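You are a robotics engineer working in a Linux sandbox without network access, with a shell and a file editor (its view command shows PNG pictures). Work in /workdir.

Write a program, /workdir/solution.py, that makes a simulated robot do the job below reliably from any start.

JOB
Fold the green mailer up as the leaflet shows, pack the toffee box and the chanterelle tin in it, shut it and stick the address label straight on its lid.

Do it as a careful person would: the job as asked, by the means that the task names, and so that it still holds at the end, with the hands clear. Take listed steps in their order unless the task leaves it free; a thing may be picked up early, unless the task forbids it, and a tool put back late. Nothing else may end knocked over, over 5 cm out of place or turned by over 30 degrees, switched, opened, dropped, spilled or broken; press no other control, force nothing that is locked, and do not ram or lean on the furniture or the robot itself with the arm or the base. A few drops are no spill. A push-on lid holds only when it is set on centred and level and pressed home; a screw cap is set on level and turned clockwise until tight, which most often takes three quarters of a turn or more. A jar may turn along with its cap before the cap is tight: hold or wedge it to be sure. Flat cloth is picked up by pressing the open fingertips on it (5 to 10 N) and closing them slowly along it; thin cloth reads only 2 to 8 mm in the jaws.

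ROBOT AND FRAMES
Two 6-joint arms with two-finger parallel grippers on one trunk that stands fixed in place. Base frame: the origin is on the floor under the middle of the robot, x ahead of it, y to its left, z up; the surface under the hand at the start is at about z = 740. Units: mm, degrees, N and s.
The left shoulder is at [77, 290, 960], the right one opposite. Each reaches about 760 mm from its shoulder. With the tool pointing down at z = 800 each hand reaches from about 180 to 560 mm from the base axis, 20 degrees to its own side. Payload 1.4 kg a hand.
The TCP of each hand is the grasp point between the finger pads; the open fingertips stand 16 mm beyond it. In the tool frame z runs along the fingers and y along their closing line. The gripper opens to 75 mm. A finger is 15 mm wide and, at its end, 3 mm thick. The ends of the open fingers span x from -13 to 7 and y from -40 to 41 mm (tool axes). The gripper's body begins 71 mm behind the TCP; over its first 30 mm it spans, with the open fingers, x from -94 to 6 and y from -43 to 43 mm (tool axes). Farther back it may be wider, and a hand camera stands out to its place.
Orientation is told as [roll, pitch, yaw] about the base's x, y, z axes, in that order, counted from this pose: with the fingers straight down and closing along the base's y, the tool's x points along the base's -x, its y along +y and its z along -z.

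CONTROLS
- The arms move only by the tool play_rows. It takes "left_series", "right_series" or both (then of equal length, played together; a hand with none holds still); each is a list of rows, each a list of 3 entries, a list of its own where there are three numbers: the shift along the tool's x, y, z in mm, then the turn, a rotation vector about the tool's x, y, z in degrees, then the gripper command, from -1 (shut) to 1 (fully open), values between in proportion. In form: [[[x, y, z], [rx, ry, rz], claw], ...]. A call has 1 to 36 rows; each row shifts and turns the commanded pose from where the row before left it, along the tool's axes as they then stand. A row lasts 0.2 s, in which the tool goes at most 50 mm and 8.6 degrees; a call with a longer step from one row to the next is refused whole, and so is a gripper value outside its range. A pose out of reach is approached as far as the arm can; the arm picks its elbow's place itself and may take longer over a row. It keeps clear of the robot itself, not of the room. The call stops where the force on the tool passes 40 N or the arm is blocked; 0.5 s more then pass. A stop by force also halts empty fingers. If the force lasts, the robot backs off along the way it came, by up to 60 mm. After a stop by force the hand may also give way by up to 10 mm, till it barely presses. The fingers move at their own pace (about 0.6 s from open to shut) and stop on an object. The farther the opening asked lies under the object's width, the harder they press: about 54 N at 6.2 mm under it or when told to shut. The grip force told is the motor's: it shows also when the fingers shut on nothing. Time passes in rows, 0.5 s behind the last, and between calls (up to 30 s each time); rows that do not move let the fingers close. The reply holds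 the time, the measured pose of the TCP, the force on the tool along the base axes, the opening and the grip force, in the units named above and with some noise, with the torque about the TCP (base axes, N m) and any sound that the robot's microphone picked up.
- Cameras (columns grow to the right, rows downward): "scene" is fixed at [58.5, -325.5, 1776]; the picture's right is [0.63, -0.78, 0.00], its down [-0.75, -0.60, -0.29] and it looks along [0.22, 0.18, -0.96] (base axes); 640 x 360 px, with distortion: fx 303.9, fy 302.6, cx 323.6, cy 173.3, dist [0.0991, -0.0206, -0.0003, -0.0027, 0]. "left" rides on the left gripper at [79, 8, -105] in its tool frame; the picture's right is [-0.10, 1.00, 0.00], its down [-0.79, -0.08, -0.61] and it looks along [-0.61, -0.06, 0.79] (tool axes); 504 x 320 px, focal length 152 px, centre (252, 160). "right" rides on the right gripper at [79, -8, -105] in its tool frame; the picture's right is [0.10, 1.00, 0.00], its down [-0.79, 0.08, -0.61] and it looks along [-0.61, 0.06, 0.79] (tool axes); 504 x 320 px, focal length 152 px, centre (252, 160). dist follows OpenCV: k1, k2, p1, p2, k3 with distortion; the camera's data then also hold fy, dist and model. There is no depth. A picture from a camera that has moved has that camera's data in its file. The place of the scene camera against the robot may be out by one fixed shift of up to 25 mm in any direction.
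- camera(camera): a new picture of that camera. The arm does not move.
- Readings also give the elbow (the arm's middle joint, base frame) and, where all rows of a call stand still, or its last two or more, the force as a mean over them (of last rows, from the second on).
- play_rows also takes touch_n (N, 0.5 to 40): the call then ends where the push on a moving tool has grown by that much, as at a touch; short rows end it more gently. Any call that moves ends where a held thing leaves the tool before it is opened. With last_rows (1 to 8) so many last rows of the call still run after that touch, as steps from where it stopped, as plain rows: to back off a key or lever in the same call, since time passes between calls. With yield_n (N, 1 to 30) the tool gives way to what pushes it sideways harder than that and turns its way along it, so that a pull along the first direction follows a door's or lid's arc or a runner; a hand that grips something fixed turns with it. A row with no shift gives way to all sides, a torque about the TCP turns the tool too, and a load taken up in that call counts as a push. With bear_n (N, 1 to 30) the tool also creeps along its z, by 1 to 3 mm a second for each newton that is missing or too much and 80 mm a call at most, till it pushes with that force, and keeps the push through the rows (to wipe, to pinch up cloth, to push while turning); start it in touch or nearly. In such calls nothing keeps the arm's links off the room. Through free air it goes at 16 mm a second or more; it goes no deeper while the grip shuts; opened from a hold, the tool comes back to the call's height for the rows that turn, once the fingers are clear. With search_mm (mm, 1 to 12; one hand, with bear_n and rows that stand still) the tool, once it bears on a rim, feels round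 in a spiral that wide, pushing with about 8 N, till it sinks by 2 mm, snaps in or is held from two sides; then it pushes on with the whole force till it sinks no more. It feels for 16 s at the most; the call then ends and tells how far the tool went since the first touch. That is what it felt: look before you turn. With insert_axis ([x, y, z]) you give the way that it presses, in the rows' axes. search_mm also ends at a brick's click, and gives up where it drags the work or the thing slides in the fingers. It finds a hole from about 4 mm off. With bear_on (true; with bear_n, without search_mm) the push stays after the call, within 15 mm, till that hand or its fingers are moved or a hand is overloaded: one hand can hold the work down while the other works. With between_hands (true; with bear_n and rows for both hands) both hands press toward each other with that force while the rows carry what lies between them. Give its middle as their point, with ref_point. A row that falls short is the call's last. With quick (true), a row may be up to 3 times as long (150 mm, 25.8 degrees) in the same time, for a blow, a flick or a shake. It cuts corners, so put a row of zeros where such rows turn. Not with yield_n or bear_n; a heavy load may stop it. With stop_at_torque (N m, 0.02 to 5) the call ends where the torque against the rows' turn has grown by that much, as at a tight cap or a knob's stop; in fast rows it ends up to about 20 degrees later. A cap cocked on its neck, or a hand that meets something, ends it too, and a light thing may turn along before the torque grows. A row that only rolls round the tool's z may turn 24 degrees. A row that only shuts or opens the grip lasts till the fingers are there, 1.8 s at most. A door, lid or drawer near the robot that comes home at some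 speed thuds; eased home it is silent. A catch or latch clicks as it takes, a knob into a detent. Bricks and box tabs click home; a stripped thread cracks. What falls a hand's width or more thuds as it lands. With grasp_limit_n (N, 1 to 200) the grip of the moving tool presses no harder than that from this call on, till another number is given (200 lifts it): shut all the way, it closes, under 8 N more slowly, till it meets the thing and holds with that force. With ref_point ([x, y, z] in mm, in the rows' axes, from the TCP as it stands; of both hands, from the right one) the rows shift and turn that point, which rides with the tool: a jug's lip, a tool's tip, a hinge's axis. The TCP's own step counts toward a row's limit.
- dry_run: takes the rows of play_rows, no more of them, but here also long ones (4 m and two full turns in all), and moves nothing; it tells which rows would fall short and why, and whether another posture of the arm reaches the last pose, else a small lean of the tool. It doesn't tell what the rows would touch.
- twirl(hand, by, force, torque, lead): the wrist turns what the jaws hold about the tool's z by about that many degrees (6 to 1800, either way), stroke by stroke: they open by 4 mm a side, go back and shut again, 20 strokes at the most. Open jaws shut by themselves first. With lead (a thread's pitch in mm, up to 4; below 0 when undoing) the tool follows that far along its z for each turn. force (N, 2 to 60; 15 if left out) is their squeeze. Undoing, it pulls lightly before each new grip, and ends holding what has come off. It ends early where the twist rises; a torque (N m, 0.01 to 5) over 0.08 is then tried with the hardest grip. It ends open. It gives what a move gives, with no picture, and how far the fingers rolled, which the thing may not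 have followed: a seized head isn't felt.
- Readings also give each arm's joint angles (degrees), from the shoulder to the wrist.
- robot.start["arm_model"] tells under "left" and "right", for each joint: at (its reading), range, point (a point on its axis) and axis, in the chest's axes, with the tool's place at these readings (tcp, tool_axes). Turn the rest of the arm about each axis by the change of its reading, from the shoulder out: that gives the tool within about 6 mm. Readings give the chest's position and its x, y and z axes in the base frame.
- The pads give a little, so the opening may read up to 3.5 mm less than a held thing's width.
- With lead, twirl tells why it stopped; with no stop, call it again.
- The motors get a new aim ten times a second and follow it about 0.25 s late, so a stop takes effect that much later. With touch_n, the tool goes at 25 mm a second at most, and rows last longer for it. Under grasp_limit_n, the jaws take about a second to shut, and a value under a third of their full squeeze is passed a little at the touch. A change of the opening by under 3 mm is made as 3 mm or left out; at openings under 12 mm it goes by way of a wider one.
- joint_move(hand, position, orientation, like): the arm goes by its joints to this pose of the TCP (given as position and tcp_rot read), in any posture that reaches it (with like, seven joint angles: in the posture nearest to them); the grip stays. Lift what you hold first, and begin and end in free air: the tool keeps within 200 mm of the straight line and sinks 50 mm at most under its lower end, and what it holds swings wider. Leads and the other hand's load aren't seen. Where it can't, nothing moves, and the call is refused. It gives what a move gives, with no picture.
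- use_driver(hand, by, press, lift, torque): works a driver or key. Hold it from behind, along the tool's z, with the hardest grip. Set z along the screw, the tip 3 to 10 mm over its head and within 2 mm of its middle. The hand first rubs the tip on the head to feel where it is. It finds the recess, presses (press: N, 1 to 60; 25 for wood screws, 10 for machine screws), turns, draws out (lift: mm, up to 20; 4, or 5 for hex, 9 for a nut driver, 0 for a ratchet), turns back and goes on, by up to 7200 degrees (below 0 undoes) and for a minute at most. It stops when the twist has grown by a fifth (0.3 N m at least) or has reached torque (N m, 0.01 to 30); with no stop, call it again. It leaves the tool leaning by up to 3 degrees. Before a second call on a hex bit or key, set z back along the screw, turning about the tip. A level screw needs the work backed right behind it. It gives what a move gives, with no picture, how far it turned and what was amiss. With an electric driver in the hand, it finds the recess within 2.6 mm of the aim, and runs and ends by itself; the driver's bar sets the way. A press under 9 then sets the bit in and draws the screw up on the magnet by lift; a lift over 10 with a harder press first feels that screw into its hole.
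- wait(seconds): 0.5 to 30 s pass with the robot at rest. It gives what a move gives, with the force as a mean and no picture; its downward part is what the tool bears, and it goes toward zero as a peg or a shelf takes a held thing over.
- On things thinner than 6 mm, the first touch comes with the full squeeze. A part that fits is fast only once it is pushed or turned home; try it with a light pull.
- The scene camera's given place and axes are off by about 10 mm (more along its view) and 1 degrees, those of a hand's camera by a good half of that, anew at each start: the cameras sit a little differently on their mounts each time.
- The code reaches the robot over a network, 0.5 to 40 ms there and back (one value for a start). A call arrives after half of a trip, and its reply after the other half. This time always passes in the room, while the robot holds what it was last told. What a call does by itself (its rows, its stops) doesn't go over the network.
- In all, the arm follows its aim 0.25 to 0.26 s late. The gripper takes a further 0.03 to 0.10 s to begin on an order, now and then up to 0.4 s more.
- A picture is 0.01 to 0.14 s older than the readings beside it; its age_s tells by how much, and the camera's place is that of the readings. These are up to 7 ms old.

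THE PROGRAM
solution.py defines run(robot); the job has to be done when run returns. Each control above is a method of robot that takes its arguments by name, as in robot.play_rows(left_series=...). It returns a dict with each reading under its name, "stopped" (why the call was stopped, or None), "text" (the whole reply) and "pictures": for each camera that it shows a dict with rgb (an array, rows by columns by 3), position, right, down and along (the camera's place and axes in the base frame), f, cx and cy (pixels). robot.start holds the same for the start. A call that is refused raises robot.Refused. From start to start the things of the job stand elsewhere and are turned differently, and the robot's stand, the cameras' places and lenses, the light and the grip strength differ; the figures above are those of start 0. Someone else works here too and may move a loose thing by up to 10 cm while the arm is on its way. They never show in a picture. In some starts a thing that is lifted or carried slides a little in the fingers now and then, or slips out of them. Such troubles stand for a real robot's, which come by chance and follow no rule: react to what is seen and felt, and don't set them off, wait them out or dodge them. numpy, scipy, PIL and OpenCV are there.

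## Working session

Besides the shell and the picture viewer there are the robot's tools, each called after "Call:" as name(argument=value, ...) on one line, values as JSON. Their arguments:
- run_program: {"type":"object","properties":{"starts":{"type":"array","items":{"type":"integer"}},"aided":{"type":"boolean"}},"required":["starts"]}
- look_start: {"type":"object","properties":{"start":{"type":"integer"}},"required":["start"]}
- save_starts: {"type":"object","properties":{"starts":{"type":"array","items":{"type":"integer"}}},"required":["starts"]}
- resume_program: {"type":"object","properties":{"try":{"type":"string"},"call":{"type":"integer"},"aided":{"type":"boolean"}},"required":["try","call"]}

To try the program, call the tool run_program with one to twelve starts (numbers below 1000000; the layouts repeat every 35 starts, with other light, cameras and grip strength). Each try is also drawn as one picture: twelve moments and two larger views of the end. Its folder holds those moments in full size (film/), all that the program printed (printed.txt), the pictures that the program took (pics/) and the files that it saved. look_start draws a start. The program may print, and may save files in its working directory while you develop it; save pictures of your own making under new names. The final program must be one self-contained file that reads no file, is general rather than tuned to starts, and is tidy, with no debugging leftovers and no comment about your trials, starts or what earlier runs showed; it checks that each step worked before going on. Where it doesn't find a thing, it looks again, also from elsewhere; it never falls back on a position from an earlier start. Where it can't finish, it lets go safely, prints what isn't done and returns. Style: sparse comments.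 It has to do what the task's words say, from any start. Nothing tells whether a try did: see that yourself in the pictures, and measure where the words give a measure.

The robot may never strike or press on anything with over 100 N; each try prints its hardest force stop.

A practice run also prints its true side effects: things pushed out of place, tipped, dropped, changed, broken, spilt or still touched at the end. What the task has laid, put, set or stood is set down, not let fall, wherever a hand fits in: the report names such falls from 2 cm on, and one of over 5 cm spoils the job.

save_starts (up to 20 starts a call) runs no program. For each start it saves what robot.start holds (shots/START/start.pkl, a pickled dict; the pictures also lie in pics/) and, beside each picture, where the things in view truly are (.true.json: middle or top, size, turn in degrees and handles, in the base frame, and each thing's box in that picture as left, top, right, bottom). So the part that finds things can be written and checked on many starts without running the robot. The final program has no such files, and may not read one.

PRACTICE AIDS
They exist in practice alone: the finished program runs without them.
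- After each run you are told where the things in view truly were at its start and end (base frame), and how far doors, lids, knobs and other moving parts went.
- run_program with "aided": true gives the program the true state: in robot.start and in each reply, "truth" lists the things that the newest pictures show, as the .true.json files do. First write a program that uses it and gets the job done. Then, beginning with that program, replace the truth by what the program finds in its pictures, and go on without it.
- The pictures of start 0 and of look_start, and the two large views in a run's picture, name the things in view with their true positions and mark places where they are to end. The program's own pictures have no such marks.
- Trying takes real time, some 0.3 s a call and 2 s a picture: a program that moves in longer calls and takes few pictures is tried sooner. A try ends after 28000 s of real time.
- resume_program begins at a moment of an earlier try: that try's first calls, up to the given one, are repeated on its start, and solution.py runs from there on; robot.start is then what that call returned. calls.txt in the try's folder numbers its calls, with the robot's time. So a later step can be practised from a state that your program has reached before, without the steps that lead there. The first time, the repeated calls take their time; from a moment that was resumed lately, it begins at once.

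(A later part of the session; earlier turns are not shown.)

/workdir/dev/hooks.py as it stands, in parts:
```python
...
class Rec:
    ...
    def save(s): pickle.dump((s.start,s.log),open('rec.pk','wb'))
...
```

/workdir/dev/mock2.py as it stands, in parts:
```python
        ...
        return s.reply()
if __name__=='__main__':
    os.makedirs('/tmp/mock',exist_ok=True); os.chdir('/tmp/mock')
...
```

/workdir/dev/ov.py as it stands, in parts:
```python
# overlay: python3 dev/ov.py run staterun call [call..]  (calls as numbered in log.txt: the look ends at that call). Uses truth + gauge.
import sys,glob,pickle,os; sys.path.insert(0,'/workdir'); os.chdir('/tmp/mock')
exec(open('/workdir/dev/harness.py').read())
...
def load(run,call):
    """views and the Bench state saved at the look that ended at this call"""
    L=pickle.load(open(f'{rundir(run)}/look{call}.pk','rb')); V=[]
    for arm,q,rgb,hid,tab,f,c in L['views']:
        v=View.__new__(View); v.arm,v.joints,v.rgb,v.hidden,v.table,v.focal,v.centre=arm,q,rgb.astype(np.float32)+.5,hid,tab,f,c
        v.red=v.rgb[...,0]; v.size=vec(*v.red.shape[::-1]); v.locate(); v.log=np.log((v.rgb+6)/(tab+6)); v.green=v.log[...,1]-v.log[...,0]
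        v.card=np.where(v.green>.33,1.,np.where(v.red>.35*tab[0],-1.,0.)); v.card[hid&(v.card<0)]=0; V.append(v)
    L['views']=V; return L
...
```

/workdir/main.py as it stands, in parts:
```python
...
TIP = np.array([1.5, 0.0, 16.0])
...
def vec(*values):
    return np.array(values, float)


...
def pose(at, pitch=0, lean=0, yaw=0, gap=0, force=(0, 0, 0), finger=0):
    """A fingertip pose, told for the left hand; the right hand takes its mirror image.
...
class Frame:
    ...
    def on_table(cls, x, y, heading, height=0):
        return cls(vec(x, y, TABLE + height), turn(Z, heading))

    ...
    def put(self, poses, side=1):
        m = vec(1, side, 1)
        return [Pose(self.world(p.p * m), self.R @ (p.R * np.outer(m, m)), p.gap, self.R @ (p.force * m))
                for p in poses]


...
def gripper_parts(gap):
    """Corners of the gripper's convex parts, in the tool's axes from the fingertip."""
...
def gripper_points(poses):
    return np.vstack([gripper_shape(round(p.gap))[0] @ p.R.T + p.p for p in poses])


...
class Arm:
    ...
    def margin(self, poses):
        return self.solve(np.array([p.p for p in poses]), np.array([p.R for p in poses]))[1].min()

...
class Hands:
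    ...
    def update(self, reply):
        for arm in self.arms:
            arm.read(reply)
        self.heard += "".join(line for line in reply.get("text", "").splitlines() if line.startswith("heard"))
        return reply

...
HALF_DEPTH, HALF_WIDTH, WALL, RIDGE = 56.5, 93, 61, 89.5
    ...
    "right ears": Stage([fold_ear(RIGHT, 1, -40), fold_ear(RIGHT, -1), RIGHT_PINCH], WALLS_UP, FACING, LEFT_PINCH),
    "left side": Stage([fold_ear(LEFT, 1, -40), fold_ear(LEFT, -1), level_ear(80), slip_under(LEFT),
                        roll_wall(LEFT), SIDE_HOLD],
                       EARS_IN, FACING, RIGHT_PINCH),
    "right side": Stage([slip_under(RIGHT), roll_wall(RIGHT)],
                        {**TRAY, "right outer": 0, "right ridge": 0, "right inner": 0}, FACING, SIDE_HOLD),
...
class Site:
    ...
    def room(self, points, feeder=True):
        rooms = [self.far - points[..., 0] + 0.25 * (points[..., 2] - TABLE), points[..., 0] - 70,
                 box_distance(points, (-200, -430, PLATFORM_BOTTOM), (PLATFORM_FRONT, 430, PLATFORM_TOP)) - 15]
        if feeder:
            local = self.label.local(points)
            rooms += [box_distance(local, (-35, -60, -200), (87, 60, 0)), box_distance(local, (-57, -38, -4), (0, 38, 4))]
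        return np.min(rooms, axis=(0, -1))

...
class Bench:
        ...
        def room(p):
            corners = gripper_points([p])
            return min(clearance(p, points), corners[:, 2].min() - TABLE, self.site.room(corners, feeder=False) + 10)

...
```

```bash
cd /workdir; cat > /tmp/palm.py <<'E'
import sys,glob,pickle; sys.path.insert(0,'/workdir')
import main; from main import *
sys.modules['__main__'].__dict__.update(vars(main))
for d in sorted(glob.glob('/workdir/runs/095*'))+['/workdir/runs/086_start2','/workdir/runs/086_start29']:
    job=pickle.load(open(d+'/step5.pk','rb'))[0]; o=d[14:]
    for side,n in((1,'left side'),(-1,'right side')):
        M=Frame.on_table(*job.places[n]); o+=f' | {job.places[n]}'
        for p in (40,48,55):
            P=M.put([pose((22,RIDGE,12),p,gap=10)],side); o+=f' {p}:{job.arms[side].margin(P):.0f}/{job.site.room(gripper_points(P)):.0f}'
    print(o)
for p in(42,45,48,51):
    P=pose((22,RIDGE,0),p,gap=10); palm=P.p+P.R@(vec(6,0,-71)-TIP); g=gripper_points([P]); c=(gripper_parts(10)[-1]@P.R.T+P.p)
    print(p,'palm',palm.round(1),'tip z at contact',65-palm[2],'camera low',c[:,2].min()+65-palm[2])
E
python3 /tmp/palm.py
```

```text
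095_start14 | [434. 130.   0.] 40:41/111 48:33/106 55:28/109 | [386. 205.   0.] 40:36/63 48:45/59 55:42/63
095_start17 | [362. -35. -15.] 40:50/61 48:42/57 55:37/62 | [386.  85.   0.] 40:60/63 48:53/59 55:47/63
095_start21 | [374. 115. -10.] 40:31/65 48:24/61 55:19/65 | [386.  70.  10.] 40:61/77 48:54/73 55:48/76
095_start5 | [434.  -5.   0.] 40:58/111 48:51/106 55:45/109 | [386.  70.   0.] 40:60/63 48:53/59 55:48/63
086_start2 | [398. -50. -10.] 40:59/89 48:51/85 55:46/87 | [398. -20. -15.] 40:47/51 48:42/47 55:38/52
086_start29 | [434. 145.   0.] 40:41/111 48:33/106 55:28/109 | [386. 205.   0.] 40:35/63 48:45/59 55:42/63
42 palm [-39.6  89.5  61.6] tip z at contact 3.3574879120815595 camera low 23.65292294111176
45 palm [-42.7  89.5  58.3] tip z at contact 6.663690552109827 camera low 19.038059222874423
48 palm [-45.7  89.5  54.9] tip z at contact 10.129788961427614 camera low 14.549173989531816
51 palm [-48.4  89.5  51.3] tip z at contact 13.746282805220517 camera low 10.19857096349002
```

```bash
cd /workdir; ls runs/095_start21/film; python3 - <<'E'
from PIL import Image
import glob
fs=sorted(glob.glob('/workdir/runs/095_start21/pics/*left*.png'))
print(fs[-3:])
im=Image.open('/workdir/start0/pics/000_left.png'); print(im.size)
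im.resize((1008,640)).save('/tmp/a.png')
E
```

```text
00_0s.png
01_44s.png
02_70s.png
03_94s.png
04_120s.png
05_156s.png
06_190s.png
07_238s.png
08_297s.png
09_372s.png
10_462s.png
11_566s.png
['/workdir/runs/095_start21/pics/289_left.png', '/workdir/runs/095_start21/pics/292_left.png', '/workdir/runs/095_start21/pics/296_left.png']
(504, 320)
```

View /tmp/a.png

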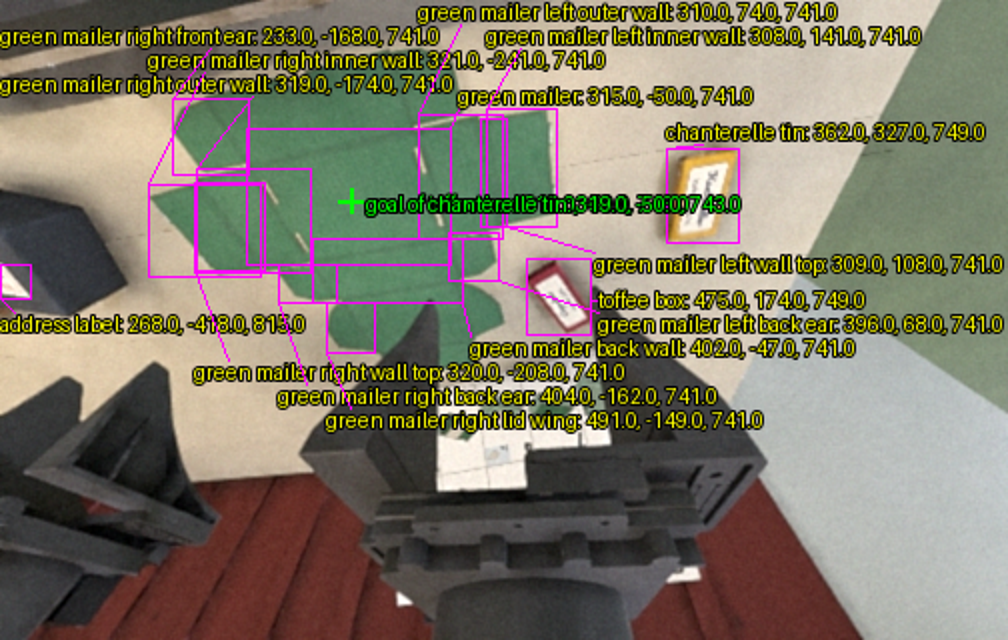

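```bash
cd /workdir; wc -l src/*.py; cat src/a_base.py
```

```text
  386 src/a_base.py
  406 src/b_vision.py
  282 src/c_moves.py
  130 src/d_plan.py
  289 src/e_bench.py
  471 src/f_job.py
 1964 total
"""Fold the green mailer, pack it, shut it and stick the address label on its lid."""
from collections import namedtuple
from functools import lru_cache

import cv2
import numpy as np
from scipy.ndimage import map_coordinates
from scipy.spatial import ConvexHull, cKDTree
from scipy.spatial.transform import Rotation

TABLE = 740.0
X, Y, Z = np.eye(3)
POINTING_DOWN = np.diag([-1.0, 1.0, -1.0])
TIP = np.array([1.5, 0.0, 16.0])
OPEN = 75.0
JOINT_STIFFNESS = np.array([400, 360, 300, 14, 14, 11.0])  # N m / rad
TILTS = np.array(sorted(range(-30, 55, 5), key=abs))[:, None]
PLATFORM_FRONT, PLATFORM_BOTTOM, PLATFORM_TOP = 162, 785, 850


class Setback(Exception):
    """Something went wrong; the step may be tried again."""


# ---------------------------------------------------------------- geometry

def vec(*values):
    return np.array(values, float)


def sin(deg):
    return np.sin(np.radians(deg))


def cos(deg):
    return np.cos(np.radians(deg))


def wrap(deg):
    return (deg + 180) % 360 - 180


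def norm(v):
    return np.linalg.norm(v, axis=-1)


def turn(axis, deg=None):
    """Rotation about an axis; without an angle the axis is a rotation vector in degrees."""
    length = norm(axis)
    if length < 1e-9:
        return np.eye(3)
    x, y, z = np.asarray(axis) / length
    cross = np.array([[0, -z, y], [z, 0, -x], [-y, x, 0]])
    deg = length if deg is None else deg
    return np.eye(3) + sin(deg) * cross + (1 - cos(deg)) * cross @ cross


def rotvec(R):
    return Rotation.from_matrix(R).as_rotvec(degrees=True)


def grid(*axes):
    return np.stack(np.meshgrid(*axes, indexing="ij"), -1).reshape(-1, len(axes))


def block(xs, ys, zs):
    return grid(xs, ys, zs).astype(float)


def interpolated(keys, spacing=(15, 15, 6)):
    parts = [np.linspace(a, b, int(np.abs((b - a) / spacing).max()) + 2)[1:] for a, b in zip(keys, keys[1:])]
    return np.vstack([keys[0], *parts])


Pose = namedtuple("Pose", "p R gap force")


def pose(at, pitch=0, lean=0, yaw=0, gap=0, force=(0, 0, 0), finger=0):
    """A fingertip pose, told for the left hand; the right hand takes its mirror image.

    The tip leads away from the robot by pitch and toward the other hand by lean; yaw swings
    the camera outward. With finger = -1 or 1 the place is that of one finger, not the middle.
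    """
    axis = vec(np.tan(np.radians(pitch)), -np.tan(np.radians(lean)), -1)
    tilt = turn(np.cross(-Z, axis), np.degrees(np.arccos(1 / norm(axis))))
    R = tilt @ turn(Z, -yaw) @ POINTING_DOWN
    return Pose(vec(*at) - finger * gap / 2 * R[:, 1], R, gap, vec(*force))


def shifted(p, by, **changes):
    return p._replace(p=p.p + by, **changes)


class Frame:
    def __init__(self, origin, R):
        self.origin, self.R = origin, R

    @classmethod
    def on_table(cls, x, y, heading, height=0):
        return cls(vec(x, y, TABLE + height), turn(Z, heading))

    @property
    def heading(self):
        return np.degrees(np.arctan2(self.R[1, 0], self.R[0, 0]))

    @property
    def place(self):
        return vec(*self.origin[:2], self.heading)

    def world(self, points):
        return np.asarray(points, float) @ self.R.T + self.origin

    def local(self, points):
        return (np.asarray(points, float) - self.origin) @ self.R

    def sub(self, at=(0, 0, 0), axis=Z, deg=0):
        return Frame(self.world(at), self.R @ turn(axis, deg))

    def put(self, poses, side=1):
        m = vec(1, side, 1)
        return [Pose(self.world(p.p * m), self.R @ (p.R * np.outer(m, m)), p.gap, self.R @ (p.force * m))
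                for p in poses]


BASE = Frame.on_table(0, 0, 0)


def camera_frame(picture):
    axes = np.array([picture[name] for name in ("right", "down", "along")]).T
    return Frame(vec(*picture["position"]), Rotation.from_matrix(axes).as_matrix())


def gripper_parts(gap):
    """Corners of the gripper's convex parts, in the tool's axes from the fingertip."""
    outline = [(-3.5, 16, 2.5), (-13, 4, 5), (-30, -15, 10), (-52, -41, 19), (-91, -53, 27)]
    parts = [np.vstack([block([x, 7], [s * gap / 2, s * min(gap / 2 + thick, 62)], [z]) for x, z, thick in pair])
             for s in (1, -1) for pair in (outline[:4], outline[3:])]
    parts += [block([-94, 8], [-48, 48], [-62, -90]), block([-73, -13], [-30, 30], [-90, -200]),
              block([0, 80], [-8, 8], [-110, -124]), block([72, 100], [-22, 22], [-100, -128])]
    return [part - TIP for part in parts]


@lru_cache(maxsize=None)
def gripper_shape(gap):
    """Points on the gripper, and the faces of each of its parts."""
    parts = gripper_parts(gap)
    points = [(part + np.roll(part, shift, 0)) / 2 for part in parts for shift in (0, 1, 4)]
    return np.vstack(points), [ConvexHull(part).equations for part in parts]


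def gripper_points(poses):
    return np.vstack([gripper_shape(round(p.gap))[0] @ p.R.T + p.p for p in poses])


def clearance(p, points):
    """How far the gripper keeps from the points, at least."""
    local = (points - p.p) @ p.R
    local = np.vstack([local[norm(local) < 260], 260 * Z])
    return min((local @ faces[:, :3].T + faces[:, 3]).max(1).min() for faces in gripper_shape(round(p.gap))[1])


# -------------------------------------------------------------------- arms

class Arm:
    """Kinematics of one arm, with the joint and camera offsets found by calibration."""

    def __init__(self, start, name):
        self.name, self.side = name, 1 if name == "left" else -1
        model, chest = start["arm_model"][name], np.array(start["chest position"])
        used = [0, 1, 3, 4, 5, 6]
        points, axes = np.array(model["point"])[used] + chest, np.array(model["axis"])[used]
        tcp, R = np.array(model["tcp"]) + chest, np.array(model["tool_axes"]).T
        wrist = points[5] + axes[5] * ((points[4] - points[5]) @ axes[5])
        self.base = points[0] * (1, 1, 0)
        self.shoulder = vec(norm((points[1] - self.base)[:2]), 0, points[1][2])
        self.links = norm(np.diff([points[1], points[2], points[3], wrist], axis=0))
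        self.hand = (tcp - wrist) @ R + TIP
        self.limits = np.tile([-360.0, 360.0], (6, 1))
        now = self.inverse(tcp + R @ TIP, R)[0]
        sense = np.sign((self.forward(now)[3] * axes).sum(1))[:, None]
        span = np.array(model["range"])[used] - np.array(model["at"])[used, None]
        self.limits = np.sort(now[:, None] + sense * span)
        self.offsets, self.mount, self.stand = np.zeros(6), np.zeros(6), Frame(np.zeros(3), np.eye(3))
        self.table = None  # the table's colour in this arm's camera
        self.read(start)
        self.command, self.goal = self.reading, self.now
        tip, R = self.reading
        camera = camera_frame(start["pictures"][name])
        self.seat = Frame((camera.origin - tip) @ R, R.T @ camera.R)

    def forward(self, q):
        """Fingertip, tool axes, joint places and joint axes at these angles."""
        swing = turn(Z, q[0])
        places = [self.base, self.base + swing @ self.shoulder]
        for length, slope in zip(self.links, np.cumsum(q[1:4])):
            places.append(places[-1] + swing @ vec(sin(slope), 0, cos(slope)) * length)
        wrist = swing @ turn(Y, slope)
        R = wrist @ turn(X, q[4]) @ turn(Z, q[5])
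        axes = [Z] + [swing[:, 1]] * 3 + [wrist[:, 0], R[:, 2]]
        return places[-1] + R @ self.hand, R, np.array(places + places[-1:]), np.array(axes)

    def inverse(self, p, R):
        """Joint angles and their least distance from a limit; takes stacks of poses too."""
        w = p - R @ self.hand - self.base
        swing = np.arctan2(w[..., 1], w[..., 0])
        c, s = np.cos(swing)[..., None], np.sin(swing)[..., None]
        ahead, across = c * R[..., 0, :] + s * R[..., 1, :], c * R[..., 1, :] - s * R[..., 0, :]
        slope = np.arctan2(ahead[..., 2], R[..., 2, 2]) % (2 * np.pi)
        a, b, last = self.links
        r = norm(w[..., :2]) - self.shoulder[0] - last * np.sin(slope)
        z = w[..., 2] - self.shoulder[2] - last * np.cos(slope)
        bend = np.arccos(np.clip((r * r + z * z - a * a - b * b) / (2 * a * b), -1, 1))
        upper = np.arctan2(r, z) - np.arctan2(b * np.sin(bend), a + b * np.cos(bend))
        q = np.degrees(np.stack([swing, upper, bend, slope - upper - bend, -np.arcsin(across[..., 2].clip(-1, 1)),
                                 np.arctan2(across[..., 0], across[..., 1])], -1))
        margin = np.minimum(q - self.limits[:, 0], self.limits[:, 1] - q).min(-1)
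        return q, np.minimum(margin, (a + b - np.hypot(r, z)) / 2)

    def solve(self, p, R):
        """Motor angles that truly bring the fingertip to this pose, and their margin."""
        q, margin = self.inverse(self.stand.local(p), self.stand.R.T @ R)
        q = q - self.offsets
        return q, np.minimum(margin, np.minimum(q - self.limits[:, 0], self.limits[:, 1] - q).min(-1))

    def margin(self, poses):
        return self.solve(np.array([p.p for p in poses]), np.array([p.R for p in poses]))[1].min()

    def aim(self, goal):
        """Motor angles for a pose, wound up so that the soft joints push with its force."""
        q = self.solve(goal.p, goal.R)[0]
        tip, _, places, axes = self.forward(q)
        return q + np.degrees(np.cross(axes, (tip - places) / 1000) @ goal.force / JOINT_STIFFNESS)

    def give(self, goal, way):
        """By how many millimetres a newton more winds the joints up along a way."""
        tips = [self.forward(self.aim(goal._replace(force=force)))[0] for force in (way, 0 * way)]
        return (tips[0] - tips[1]) @ way

    def true_pose(self, q):
        tip, R = self.forward(q + self.offsets)[:2]
        return Pose(self.stand.world(tip), self.stand.R @ R, self.gap, np.zeros(3))

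    @property
    def now(self):
        return self.true_pose(self.joints)

    def read(self, reply):
        R = Rotation.from_euler("xyz", reply[self.name + "_tcp_rot"], degrees=True).as_matrix() @ POINTING_DOWN
        self.reading = np.array(reply[self.name + "_position"]) + R @ TIP, R
        self.joints = self.inverse(*self.reading)[0]
        self.gap = reply[self.name + "_finger_gap"]

    def eased(self, poses):
        """The poses, tilted as little as brings them well within reach."""
        out = np.mean([p.p for p in poses], 0) - self.base
        tilts = Rotation.from_rotvec(TILTS * np.cross(out, Z) / norm(out[:2]), degrees=True).as_matrix()
        margins = self.solve(np.array([p.p for p in poses]), tilts[:, None] @ np.array([p.R for p in poses]))[1]
        return [p._replace(R=tilts[np.minimum(margins.min(1), 10).argmax()] @ p.R) for p in poses]

    def sweep(self, poses):
        """The poses that the hand passes on its way, joint by joint, through these."""
        angles, gap = [self.solve(p.p, p.R)[0] for p in poses], max(p.gap for p in poses)
        return [self.true_pose(q)._replace(gap=gap) for q in interpolated(angles, (2.5, 2.5, 3, 6, 6, 8))]

    def hull(self):
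        """Convex parts of the gripper and the arm where they are now."""
        p = self.now
        joints = self.stand.world(self.forward(self.joints + self.offsets)[2][1:5])
        cube = block([-42, 42], [-42, 42], [-42, 42])
        return ([part @ p.R.T + p.p for part in gripper_parts(self.gap)]
                + [np.vstack([a + cube, b + cube]) for a, b in zip(joints, joints[1:])])


class Hands:
    """Plays fingertip poses on both arms and keeps track of what they were last told."""

    def __init__(self, robot):
        self.robot = robot
        self.left, self.right = self.arms = [Arm(robot.start, name) for name in ("left", "right")]
        self.heard = ""

    def update(self, reply):
        for arm in self.arms:
            arm.read(reply)
        self.heard += "".join(line for line in reply.get("text", "").splitlines() if line.startswith("heard"))
        return reply

    def other(self, arm):
        return self.right if arm is self.left else self.left

    def wait(self, seconds):
        self.update(self.robot.wait(seconds=seconds))

    def go(self, arm, poses, step=15, **options):
        return self.play({arm: self.straight(arm, poses, step)}, **options)

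    def go_both(self, paths, step=15):
        return self.play({arm: self.straight(arm, poses, step) for arm, poses in paths.items()})

    def travel(self, paths):
        """Moves through free air, joint by joint, so that the way is always within reach."""
        return self.play({arm: self.by_joints(arm, poses) for arm, poses in paths.items()})

    def grip(self, arm, gap, **options):
        return self.go(arm, [arm.goal._replace(gap=gap)], **options)

    def drive(self, arm, poses, step, most, holder=None):
        """Follows poses against a resistance, aiming beyond each by what the fingertip stayed behind before.

        With a holder, the poses go along with that hand as it gives way.
        """
        lead, first = np.zeros(3), holder and holder.now
        for p in poses:
            if holder:
                spin = holder.now.R @ first.R.T
                p, = Frame(holder.now.p - spin @ first.p, spin).put([p])
            if not self.go(arm, [shifted(p, lead * p.force.any())], step):
                return False
            lead += 0.7 * (p.p - arm.now.p)
            lead *= min(1, most * arm.give(p, lead / norm(lead)) / norm(lead))
        return True

    @staticmethod
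    def between(start, end, step):
        spin = rotvec(start[1].T @ end[1])
        n = int(max(norm(end[0] - start[0]) / step, norm(spin) / 8)) + 1
        return [(start[0] + (end[0] - start[0]) * t, start[1] @ turn(spin * t)) for t in np.arange(1, n + 1) / n]

    def straight(self, arm, poses, step):
        path, last = [], arm.command
        for arm.goal in poses:
            end = arm.forward(arm.aim(arm.goal))[:2]
            path += [(*p, arm.goal.gap) for p in self.between(last, end, step)]
            last = end
        return path

    def by_joints(self, arm, poses):
        path, last = [], arm.command
        for arm.goal in poses:
            q0, q1 = arm.inverse(*last)[0], arm.aim(arm.goal)
            n = int(np.abs((q1 - q0) * (1.5, 1.5, 1.5, 1, 1, 1)).max() / 7) + 1
            for q in np.linspace(q0, q1, n + 1)[1:]:
                path += [(*p, arm.goal.gap) for p in self.between(last, arm.forward(q)[:2], 46)]
                last = path[-1][:2]
        return path

    @staticmethod
    def rows(arm, path):
        rows, (p0, R0) = [], arm.command
        for p, R, gap in path:
            shift = ((p - R @ TIP) - (p0 - R0 @ TIP)) @ R0
            rows.append([shift.tolist(), rotvec(R0.T @ R).tolist(), float(np.clip(gap / OPEN * 2 - 1, -1, 1))])
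            p0, R0 = p, R
        return rows

    def play(self, paths, **options):
        """Plays the paths together; False if a hand was stopped for good or fell short."""
        for _ in range(4):
            n = max(map(len, paths.values()))
            paths = {arm: path + path[-1:] * (n - len(path)) for arm, path in paths.items()}
            for first in range(0, n, 36):
                part = {arm: path[first:first + 36] for arm, path in paths.items()}
                series = {arm.name + "_series": self.rows(arm, path) for arm, path in part.items()}
                reply = self.update(self.robot.play_rows(**series, **options))
                for arm, path in part.items():
                    arm.command = path[-1][:2]
                short = "short by" in reply["text"]
                if reply["stopped"] or short:
                    break
            else:
                return True
            # After a stop the robot counts further rows from where the hands are.
            for arm in self.arms if reply["stopped"] else part:
                arm.command = arm.reading
            if short or "left the tool" not in reply["stopped"]:
                return False
            done = first + np.argmin(sum(norm([p[0] - arm.reading[0] for p in path]) for arm, path in part.items()))
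            paths = {arm: self.between_rows(arm, path[done:]) for arm, path in paths.items()}
            for arm in set(self.arms) - set(paths):
                paths[arm] = self.straight(arm, [arm.goal], 15)
        return False

    def between_rows(self, arm, path):
        return [(*p, path[0][2]) for p in self.between(arm.command, path[0], 15)] + path[1:]
```

```bash
cd /workdir; cat src/c_moves.py
```

```text
# --------------------------------------------------------------- the moves
# Told for the left hand, in the mailer's frame unless another is given.

LEFT, RIGHT = 1, -1
LOCAL = Frame(np.zeros(3), np.eye(3))
SIDEWAYS = LOCAL.sub((0, 30, 0), Z, -90)


class Stroke:
    """One piece of handwork: through the air to hover, then enter, work and leave."""

    def __init__(self, side, hover, enter, work=(), leave=(), frame=LOCAL, step=12):
        self.side, self.step = side, step
        self.hover, self.enter, self.work, self.leave = (frame.put(p, side) for p in (hover, enter, work, leave))
        self.poses = self.hover + self.enter + self.work + self.leave


def level(y, z, lean, push=0, down=0, pitch=0):
    return pose((0, y, z), pitch, lean, force=(0, -push, -down))


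def behind(hinge, angle, radius, lean, force=0, pitch=0):
    """The finger behind a wall that stands at this angle, pushing it on."""
    return level(hinge + radius * cos(angle) + 4 * sin(angle), radius * sin(angle) - 4 * cos(angle), lean,
                 force * sin(angle), -force * cos(angle), pitch)


def hold_down(side, y, lean):
    return Stroke(side, [level(y, 70, lean)], [level(y, 25, lean)],
                  [level(y, 8, lean), level(y, 3, lean, 0, 5), level(y, 3, lean, 0, 12), level(y, 3, lean, 2, 22)],
                  [level(y, 3, lean), level(y + 5, 85, lean)], SIDEWAYS, 8)


def nudge(side, hinge, length):
    """Lifts a flat flap by friction on its edge, so that it keeps a gap for a finger."""
    def lifting(angle, push):
        return level(hinge + 2 + length * cos(angle), 2 + length * sin(angle), min(-12, -2 - angle), push)

    edge = hinge + length
    return Stroke(side, [level(edge + 19, 60, -5)],
                  [level(edge + 18, 25, -12), level(edge + 9, 6, -12), level(edge + 9, 0, -12, 0, 12)],
                  [level(edge + 8, 0, -12, 0, 4), level(edge + 2, 0, -12, 3, 4), level(edge + 2, 0, -12, 12, 4)]
                  + [lifting(angle, 12) for angle in np.linspace(0, 27, 8)[1:]],
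                  [lifting(18, 6.6), lifting(9, 3.3), lifting(4, 0), level(edge + 18, 15, -12)], SIDEWAYS)


FRONT_HOLD, FRONT_NUDGE = hold_down(LEFT, 18, 45), nudge(RIGHT, HALF_DEPTH, WALL)
FRONT_RAISE = Stroke(
    RIGHT, [level(135, 40, 35)], [level(135, 15, 35), level(124.5, 2, 35), level(112.5, 2, 35)],
    [behind(HALF_DEPTH, angle, 52, 35, 4) for angle in (20, 40, 60, 80, 100, 120, 135, 146)],
    [behind(HALF_DEPTH, *spec) for spec in ((120, 52, 35, 2), (95, 52, 35), (70, 55, 35))] + [level(106, 95, 20)],
    SIDEWAYS, 15)
TUCK_HOLD, TUCK_NUDGE = hold_down(RIGHT, -170, 45), nudge(LEFT, TUCK_HINGE, TUCK)
BACK_HOLD = hold_down(RIGHT, 19, 19)
BACK_RAISE = Stroke(
    LEFT, [level(297, 40, 35)], [level(297, 15, 35), level(286.5, 2, 35), level(270.5, 2, 35)],
    [behind(HALF_DEPTH, *spec) for spec in (
        (15, 210, 35, 1), (30, 205, 45, 1), (45, 200, 60, 1), (60, 185, 63, 1), (72, 130, 63, 2), (78, 80, 58, 3),
        (85, 50, 55, 5), (100, 50, 53, 6))], [], SIDEWAYS, 15)


def crease_back(depth):
    """Presses the leaning back wall on down, so far that it springs back to upright."""
    pressing = zip((112, 124, 135, 145, 153, depth - 3, depth, depth, depth), (7, 9, 11, 13, 15, 17, 18, 18, 18))
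    return Stroke(LEFT, [], [], [behind(HALF_DEPTH, angle, 50, 50, force) for angle, force in pressing],
                  [behind(HALF_DEPTH, *spec) for spec in ((140, 50, 50, 6), (120, 50, 50, 2), (95, 50, 52), (70, 50, 58))]
                  + [level(147, 35, 55), level(235, 60, 40), level(260, 130, 15)], SIDEWAYS, 8)


def pinch_front(side, lean):
    def at(x, z, gap, down=0):
        return pose((x, 45 + (z - 29) * sin(lean), z), 0, lean, 90, gap, (0, 0, -down))
    return Stroke(side, [at(-62, 95, 36)], [at(-60, 29, 36)], [at(-60, 29, 0), at(-HALF_DEPTH, 29, 0, 8)],
                  [at(-HALF_DEPTH, 29, 36), at(-60, 105, 36)], step=15)


LEFT_PINCH, RIGHT_PINCH = pinch_front(LEFT, 15), pinch_front(RIGHT, 40)


def fold_ear(side, end, angle=0):
    """end: 1 for the back ear, -1 for the front one; angle: how it stands."""
    def at(angle, force=0, radius=38):
        return pose((end * (HALF_DEPTH - radius * sin(angle - 10)), 90 + radius * cos(angle - 10), 13),
                    np.interp(angle, [45, 120], [15, 30]) if end > 0 else 30, np.interp(angle, [-40, 20], [52, 45]),
                    force=(-end * force * cos(angle), -force * sin(angle), 0))

    first = min(angle, 0) - 22
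    outside = at(first - 3, 0, 60)
    return Stroke(side, [pose((outside.p[0], 175, 45), 25, 50)], [outside, at(first)],
                  [at(a, 2) for a in np.linspace(first + 15, 142, 12)],
                  [at(110, 1), at(90, 0, 42), at(70, 0, 52), at(90)._replace(p=vec(0, 150, 50))], step=15)


def level_ear(back):
    """Draws the back wall upright by its left ear, which would else stand in the side wall's way."""
    def at(angle, gap, z=40, down=0):
        return LOCAL.sub((HALF_DEPTH, 0, 0), Y, 90 - angle).put([pose((-36, 91, z), 33, gap=gap, force=(0, 0, -down))])[0]
    return Stroke(LEFT, [at(back, 45, 100)], [at(back, 45), at(back, 0)], [at(92, 0, down=2)],
                  [at(92, 30), at(88, 30, 100)], step=10)


def slip_under(side):
    return Stroke(side, [level(245, 45, 42, pitch=10)], [level(238, 6, 42, pitch=10), level(202, 5, 42, pitch=10)])


def on_side_wall(z, gap, down=0):
    return pose((0, RIDGE, z), 30, gap=gap, force=(0, 0, -down))


def roll_wall(side):
    """Raises the outer wall and rolls the inner one over it with the open jaws, slowly and near the ridge."""
    def rolling(angle, lean, gap=74, radius=42, force=3):
        return pose((0, 89 - radius * sin(angle) + 5 * cos(angle), WALL + radius * cos(angle) + 5 * sin(angle)), 30, lean, 0,
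                    gap, (0, -force * cos(angle), -force * sin(angle)), finger=-1)

    return Stroke(
        side, [],
        [behind(HALF_WIDTH, angle, 105, lean, force, pitch) for angle, pitch, lean, force in (
            (15, 10, 42, 1), (30, 10, 42, 1), (45, 15, 50, 1), (60, 20, 50, 1), (75, 25, 45, 1), (90, 30, 35, 2))]
        + [rolling(*spec) for spec in ((0, 35, 15), (5, 33, 30), (10, 30, 45), (15, 27, 60), (20, 24), (30, 20))],
        [rolling(angle, lean, 74, radius, force) for angle, lean, radius, force in (
            (45, 15, 36, 3), (60, 10, 28, 4), (75, 5, 24, 5), (90, 0, 23, 6), (105, 0, 24, 7), (115, 0, 30, 5), (115, 0, 40, 3))]
        + [on_side_wall(z, gap, 2) for z, gap in ((32, 74), (26, 74), (26, 55), (26, 40), (26, 30), (26, 23), (26, 0))],
        [on_side_wall(20, 40), on_side_wall(90, 40)], step=8)


def pinch_side(side):
    def at(x, z, gap, lean=0, down=0):
        return pose((x, RIDGE, z), 30, lean, 0, gap, (0, 0, -down))
    return Stroke(side, [at(-10, 90, 45)], [at(0, 30, 45)], [at(0, 30, 0), at(0, 30, 0, -3, 6)],
                  [at(0, 30, 45), at(-10, 95, 45)], step=15)


SIDE_HOLD = pinch_side(LEFT)


def pick_up(tilt, gap):
    """In a frame whose y runs along the thing."""
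    def at(z, gap):
        return pose((0, 0, z), 0, tilt, 90, gap)
    return Stroke(LEFT, [at(95, gap)], [at(35, gap), at(8, gap)], [at(8, 0)], [at(110, 0)])


def lay_in(tilt, height, gap):
    def at(x, y, z, gap=0, down=0):
        return pose((x, y, z), 0, tilt, 90, gap, (0, 0, -down))
    return Stroke(LEFT, [at(-10, 220, 110)], [at(-5, 0, 95)], [at(0, 0, height + 20), at(0, 0, height + 8, down=2)],
                  [at(0, 0, height + 8, gap), at(0, 0, 100, gap)])


def lid_frame(angle):
    """z runs up the lid, x out of its top; angle 0 is upright, 90 shut."""
    return LOCAL.sub((HALF_DEPTH, 0, 62.5), Y, -angle)


LID_WORK = 15


def at_lid_side(x, y, z, gap=0, force=(0, 0, 0), finger=0):
    return pose((x, y, z), 0, 66, 90, gap, force, finger)


def grab_lid(angle):
    """Takes the lid by its side and swings it from this angle to where its flaps are folded."""
    lid = lid_frame(angle)
    swing = zip(np.linspace(angle, LID_WORK, 8), [0] + [2] * 6 + [8])
    return Stroke(RIGHT, lid.put([pose((10, 150, 60), 15, 60, 90, 70)]),
                  lid.put([pose((10, 110, 50), 8, 64, 90, 70), at_lid_side(8, 68, 42, 70), at_lid_side(0, 68, 42, 30),
                           at_lid_side(0, 68, 42)]),
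                  [lid_frame(a).put([at_lid_side(0, 68, 42, force=(0, 0, -down))])[0] for a, down in swing],
                  lid_frame(LID_WORK).put([at_lid_side(0, 68, 42, 40), at_lid_side(0, 165, 80, 40)]), step=15)


def curling(angle, radius, force):
    """Inner finger's place across and beyond a lid flap's hinge, its push, and the opening that clears the lid."""
    force *= np.interp(angle, [-10, 15, 100, 130], [0, 1, 1, 0.7])
    return (4 * cos(angle) - radius * sin(angle), radius * cos(angle) + 4 * sin(angle),
            -force * cos(angle), -force * sin(angle), 60 if angle <= 90 else min(60, radius * sin(angle) + 22))


def fold_tuck():
    """The flap is left short of a right angle: its spring against the front wall keeps the lid shut."""
    def at(angle, radius=40, force=7.5):
        x, z, fx, fz, gap = curling(angle, radius, force)
        return pose((x, 20, LID_DEPTH + z), 5, 12, 90, gap, (fx, 0, fz), finger=-1)

    return Stroke(LEFT, [pose((30, 30, 180), 5, 12, 90, 60, finger=-1)], [at(-30)], [at(angle) for angle in np.linspace(-15, 120, 10)],
                  [at(95, 40, 2), at(70, 40, 0), at(40, 50, 0), pose((0, 60, 180), 5, 12, 90, 60, finger=-1)],
                  lid_frame(LID_WORK), 10)


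def fold_wing(side):
    def at(angle, radius, force):
        x, y, fx, fy, gap = curling(angle, radius, force)
        return at_lid_side(x, LID_HALF_WIDTH + y, 46, gap, (fx, fy, 0), finger=-1)

    return Stroke(side, [at_lid_side(40, 165, 70, 50, finger=-1)], [at_lid_side(38, 118, 46, 50, finger=-1), at(-15, 40, 0)],
                  [at(angle, np.interp(angle, [75, 135], [40, 30]), 4.5) for angle in (5, 15, 25, 35, 48, 62, 78, 95, 115, 135)]
                  + [at_lid_side(-6, 60, 46, 24), at_lid_side(-1.5, 57, 46)],
                  [at(150, 25, 0), at(120, 25, 0), at(90, 25, 0), pose((-25, 150, 70), 10, 60, 90, 50, finger=-1)],
                  lid_frame(LID_WORK), 10)


def behind_box(out, y, z, down=0):
    return pose((HALF_DEPTH + 6.5 + out, y, z), -8, 45, force=(0, 0, -down))


BACKSTOP = Stroke(LEFT, [behind_box(25, 120, 100)], [behind_box(18, 20, 14), behind_box(-4, 20, 8)],
                  [behind_box(-4, 20, 0, 5), behind_box(-4, 20, 0, 12)],
                  [behind_box(0, 20, 4), behind_box(18, 20, 16), behind_box(25, 120, 100)], step=8)


def tuck_in(lid, tuck):
    """The front finger draws the lid down by its flap and bends that past the front wall; the rear one takes over."""
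    def at(lid, tuck, slack, force=(0, 0, 0), above=0):
        flap, pitch = lid_frame(lid).sub((0, 0, LID_DEPTH), Y, -tuck), max(lid + tuck / 2 - 90, 5)
        gap = (33 * sin(tuck) + 3) / cos(lid - pitch) + slack
        return pose(flap.world((2.5 + above, -12, 33)), pitch, 27, 90, gap, flap.R @ force, finger=-1)

    drawing = [at(angle, 86, 14, (-3.5, 0, 0.5)) for angle in np.arange(lid + 3, 45, 7)]
    first = max(lid, 45)
    return Stroke(RIGHT, [at(lid, tuck, 20, above=40)], [at(lid, tuck, 20, above=10)] + drawing,
                  [at(*spec, (-4, 0, 1)) for spec in ((first, 92, 14), (first, 105, 12), (first + 1, 118, 10), (54, 118, 9))]
                  + [at(*spec, (-2.5, 0, 3)) for spec in ((58, 118, 7), (62, 116, 3), (66, 113, -1), (70, 110, -2))], step=8)


def press_lid():
    """The rear finger takes the lid on down while the front one passes outside the box."""
    def at(lid, pitch, gap, force, above=0):
        frame = lid_frame(lid)
        return pose(frame.world((2.5 + above, -5, 76)), pitch, 27, 90, gap, -force * frame.R[:, 0], finger=1)

    return Stroke(RIGHT, [at(70, 15, OPEN, 0, 45)], [at(70, 15, OPEN, 0, 10)],
                  [at(*spec) for spec in ((71, 35, 38, 4), (72, 25, 44, 5), (74, 15, 54, 6), (77, 15, 70, 7), (84, 15, 70, 9),
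                                          (90, 15, 70, 11), (90, 15, 70, 18))],
                  [at(90, 15, 70, 0), at(90, 15, 70, 0, 60)], step=6)


def peel(pitch, yaw):
    """In the label's frame: the near finger bends the tab up, the jaws take it and draw the label off."""
    def at(x, z, gap):
        return pose((TAB - LABEL_LENGTH / 2 + x, 0, z), pitch, 0, yaw, gap, finger=-np.sign(yaw))
    return Stroke(RIGHT, [at(-42, 70, 60)], [at(-38, -18, 60), at(-18, -18, 60)],
                  [at(-14, -8, 50), at(-10, 0, 35), at(-6, 5, 20), at(-4, 7, 10), at(-3, 7, 0)],
                  [at(-3, 20, 0), at(10, 50, 0), at(35, 85, 0), at(35, 130, 0)], step=5)


LABEL_PLACE = vec(0, -19, LID_HEIGHT)


def lay_label(yaw):
    """The hanging label's far edge sticks first; the hand then sinks toward the front and slips off."""
    R = LOCAL.put([pose((0, 0, 0), 25, 0, yaw)], RIGHT)[0].R
    touch = (LABEL_PLACE + X * LABEL_LENGTH / 2 - R @ (97 * Z)) * (1, -1, 1)

    def at(x, z, gap=0):
        return pose((touch[0] + x, touch[1], LID_HEIGHT + z), 25, 0, yaw, gap)

    high = touch[2] - LID_HEIGHT
    return Stroke(RIGHT, [at(0, high + 30)], [at(0, high + 8), at(0, high - 3)],
                  [at(-10, 75), at(-24, 53), at(-36, 32), at(-44, 17)],
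                  [at(-44, 17, 16), at(-58, 11, 16), at(-66, 9, 16), at(-90, 9, 16), at(-110, 70, 16)], step=4)


def on_lid(x, y, z, down=0):
    return pose((x, y, LID_HEIGHT + z), 0, 55, 90, force=(0, 0, -down))


BOX_HOLD = Stroke(LEFT, [on_lid(35, 130, 70)], [on_lid(35, 62, 12), on_lid(35, 62, -2)], [on_lid(35, 62, -2, 12)],
                  [on_lid(35, 62, -2), on_lid(35, 70, 40)], step=8)


def wipe(across):
    y = LABEL_PLACE[1] + across
    return Stroke(LEFT, [on_lid(45, y, 30)], [on_lid(45, y, 5), on_lid(45, y, 0, 6)], [on_lid(-50, y, 0, 6)],
                  [on_lid(-50, y, 30)], step=10)


def beside_box(out, z, push=0):
    return pose((0, HALF_WIDTH + 3 + out, z), 0, 20, force=(0, -push, 0))
```

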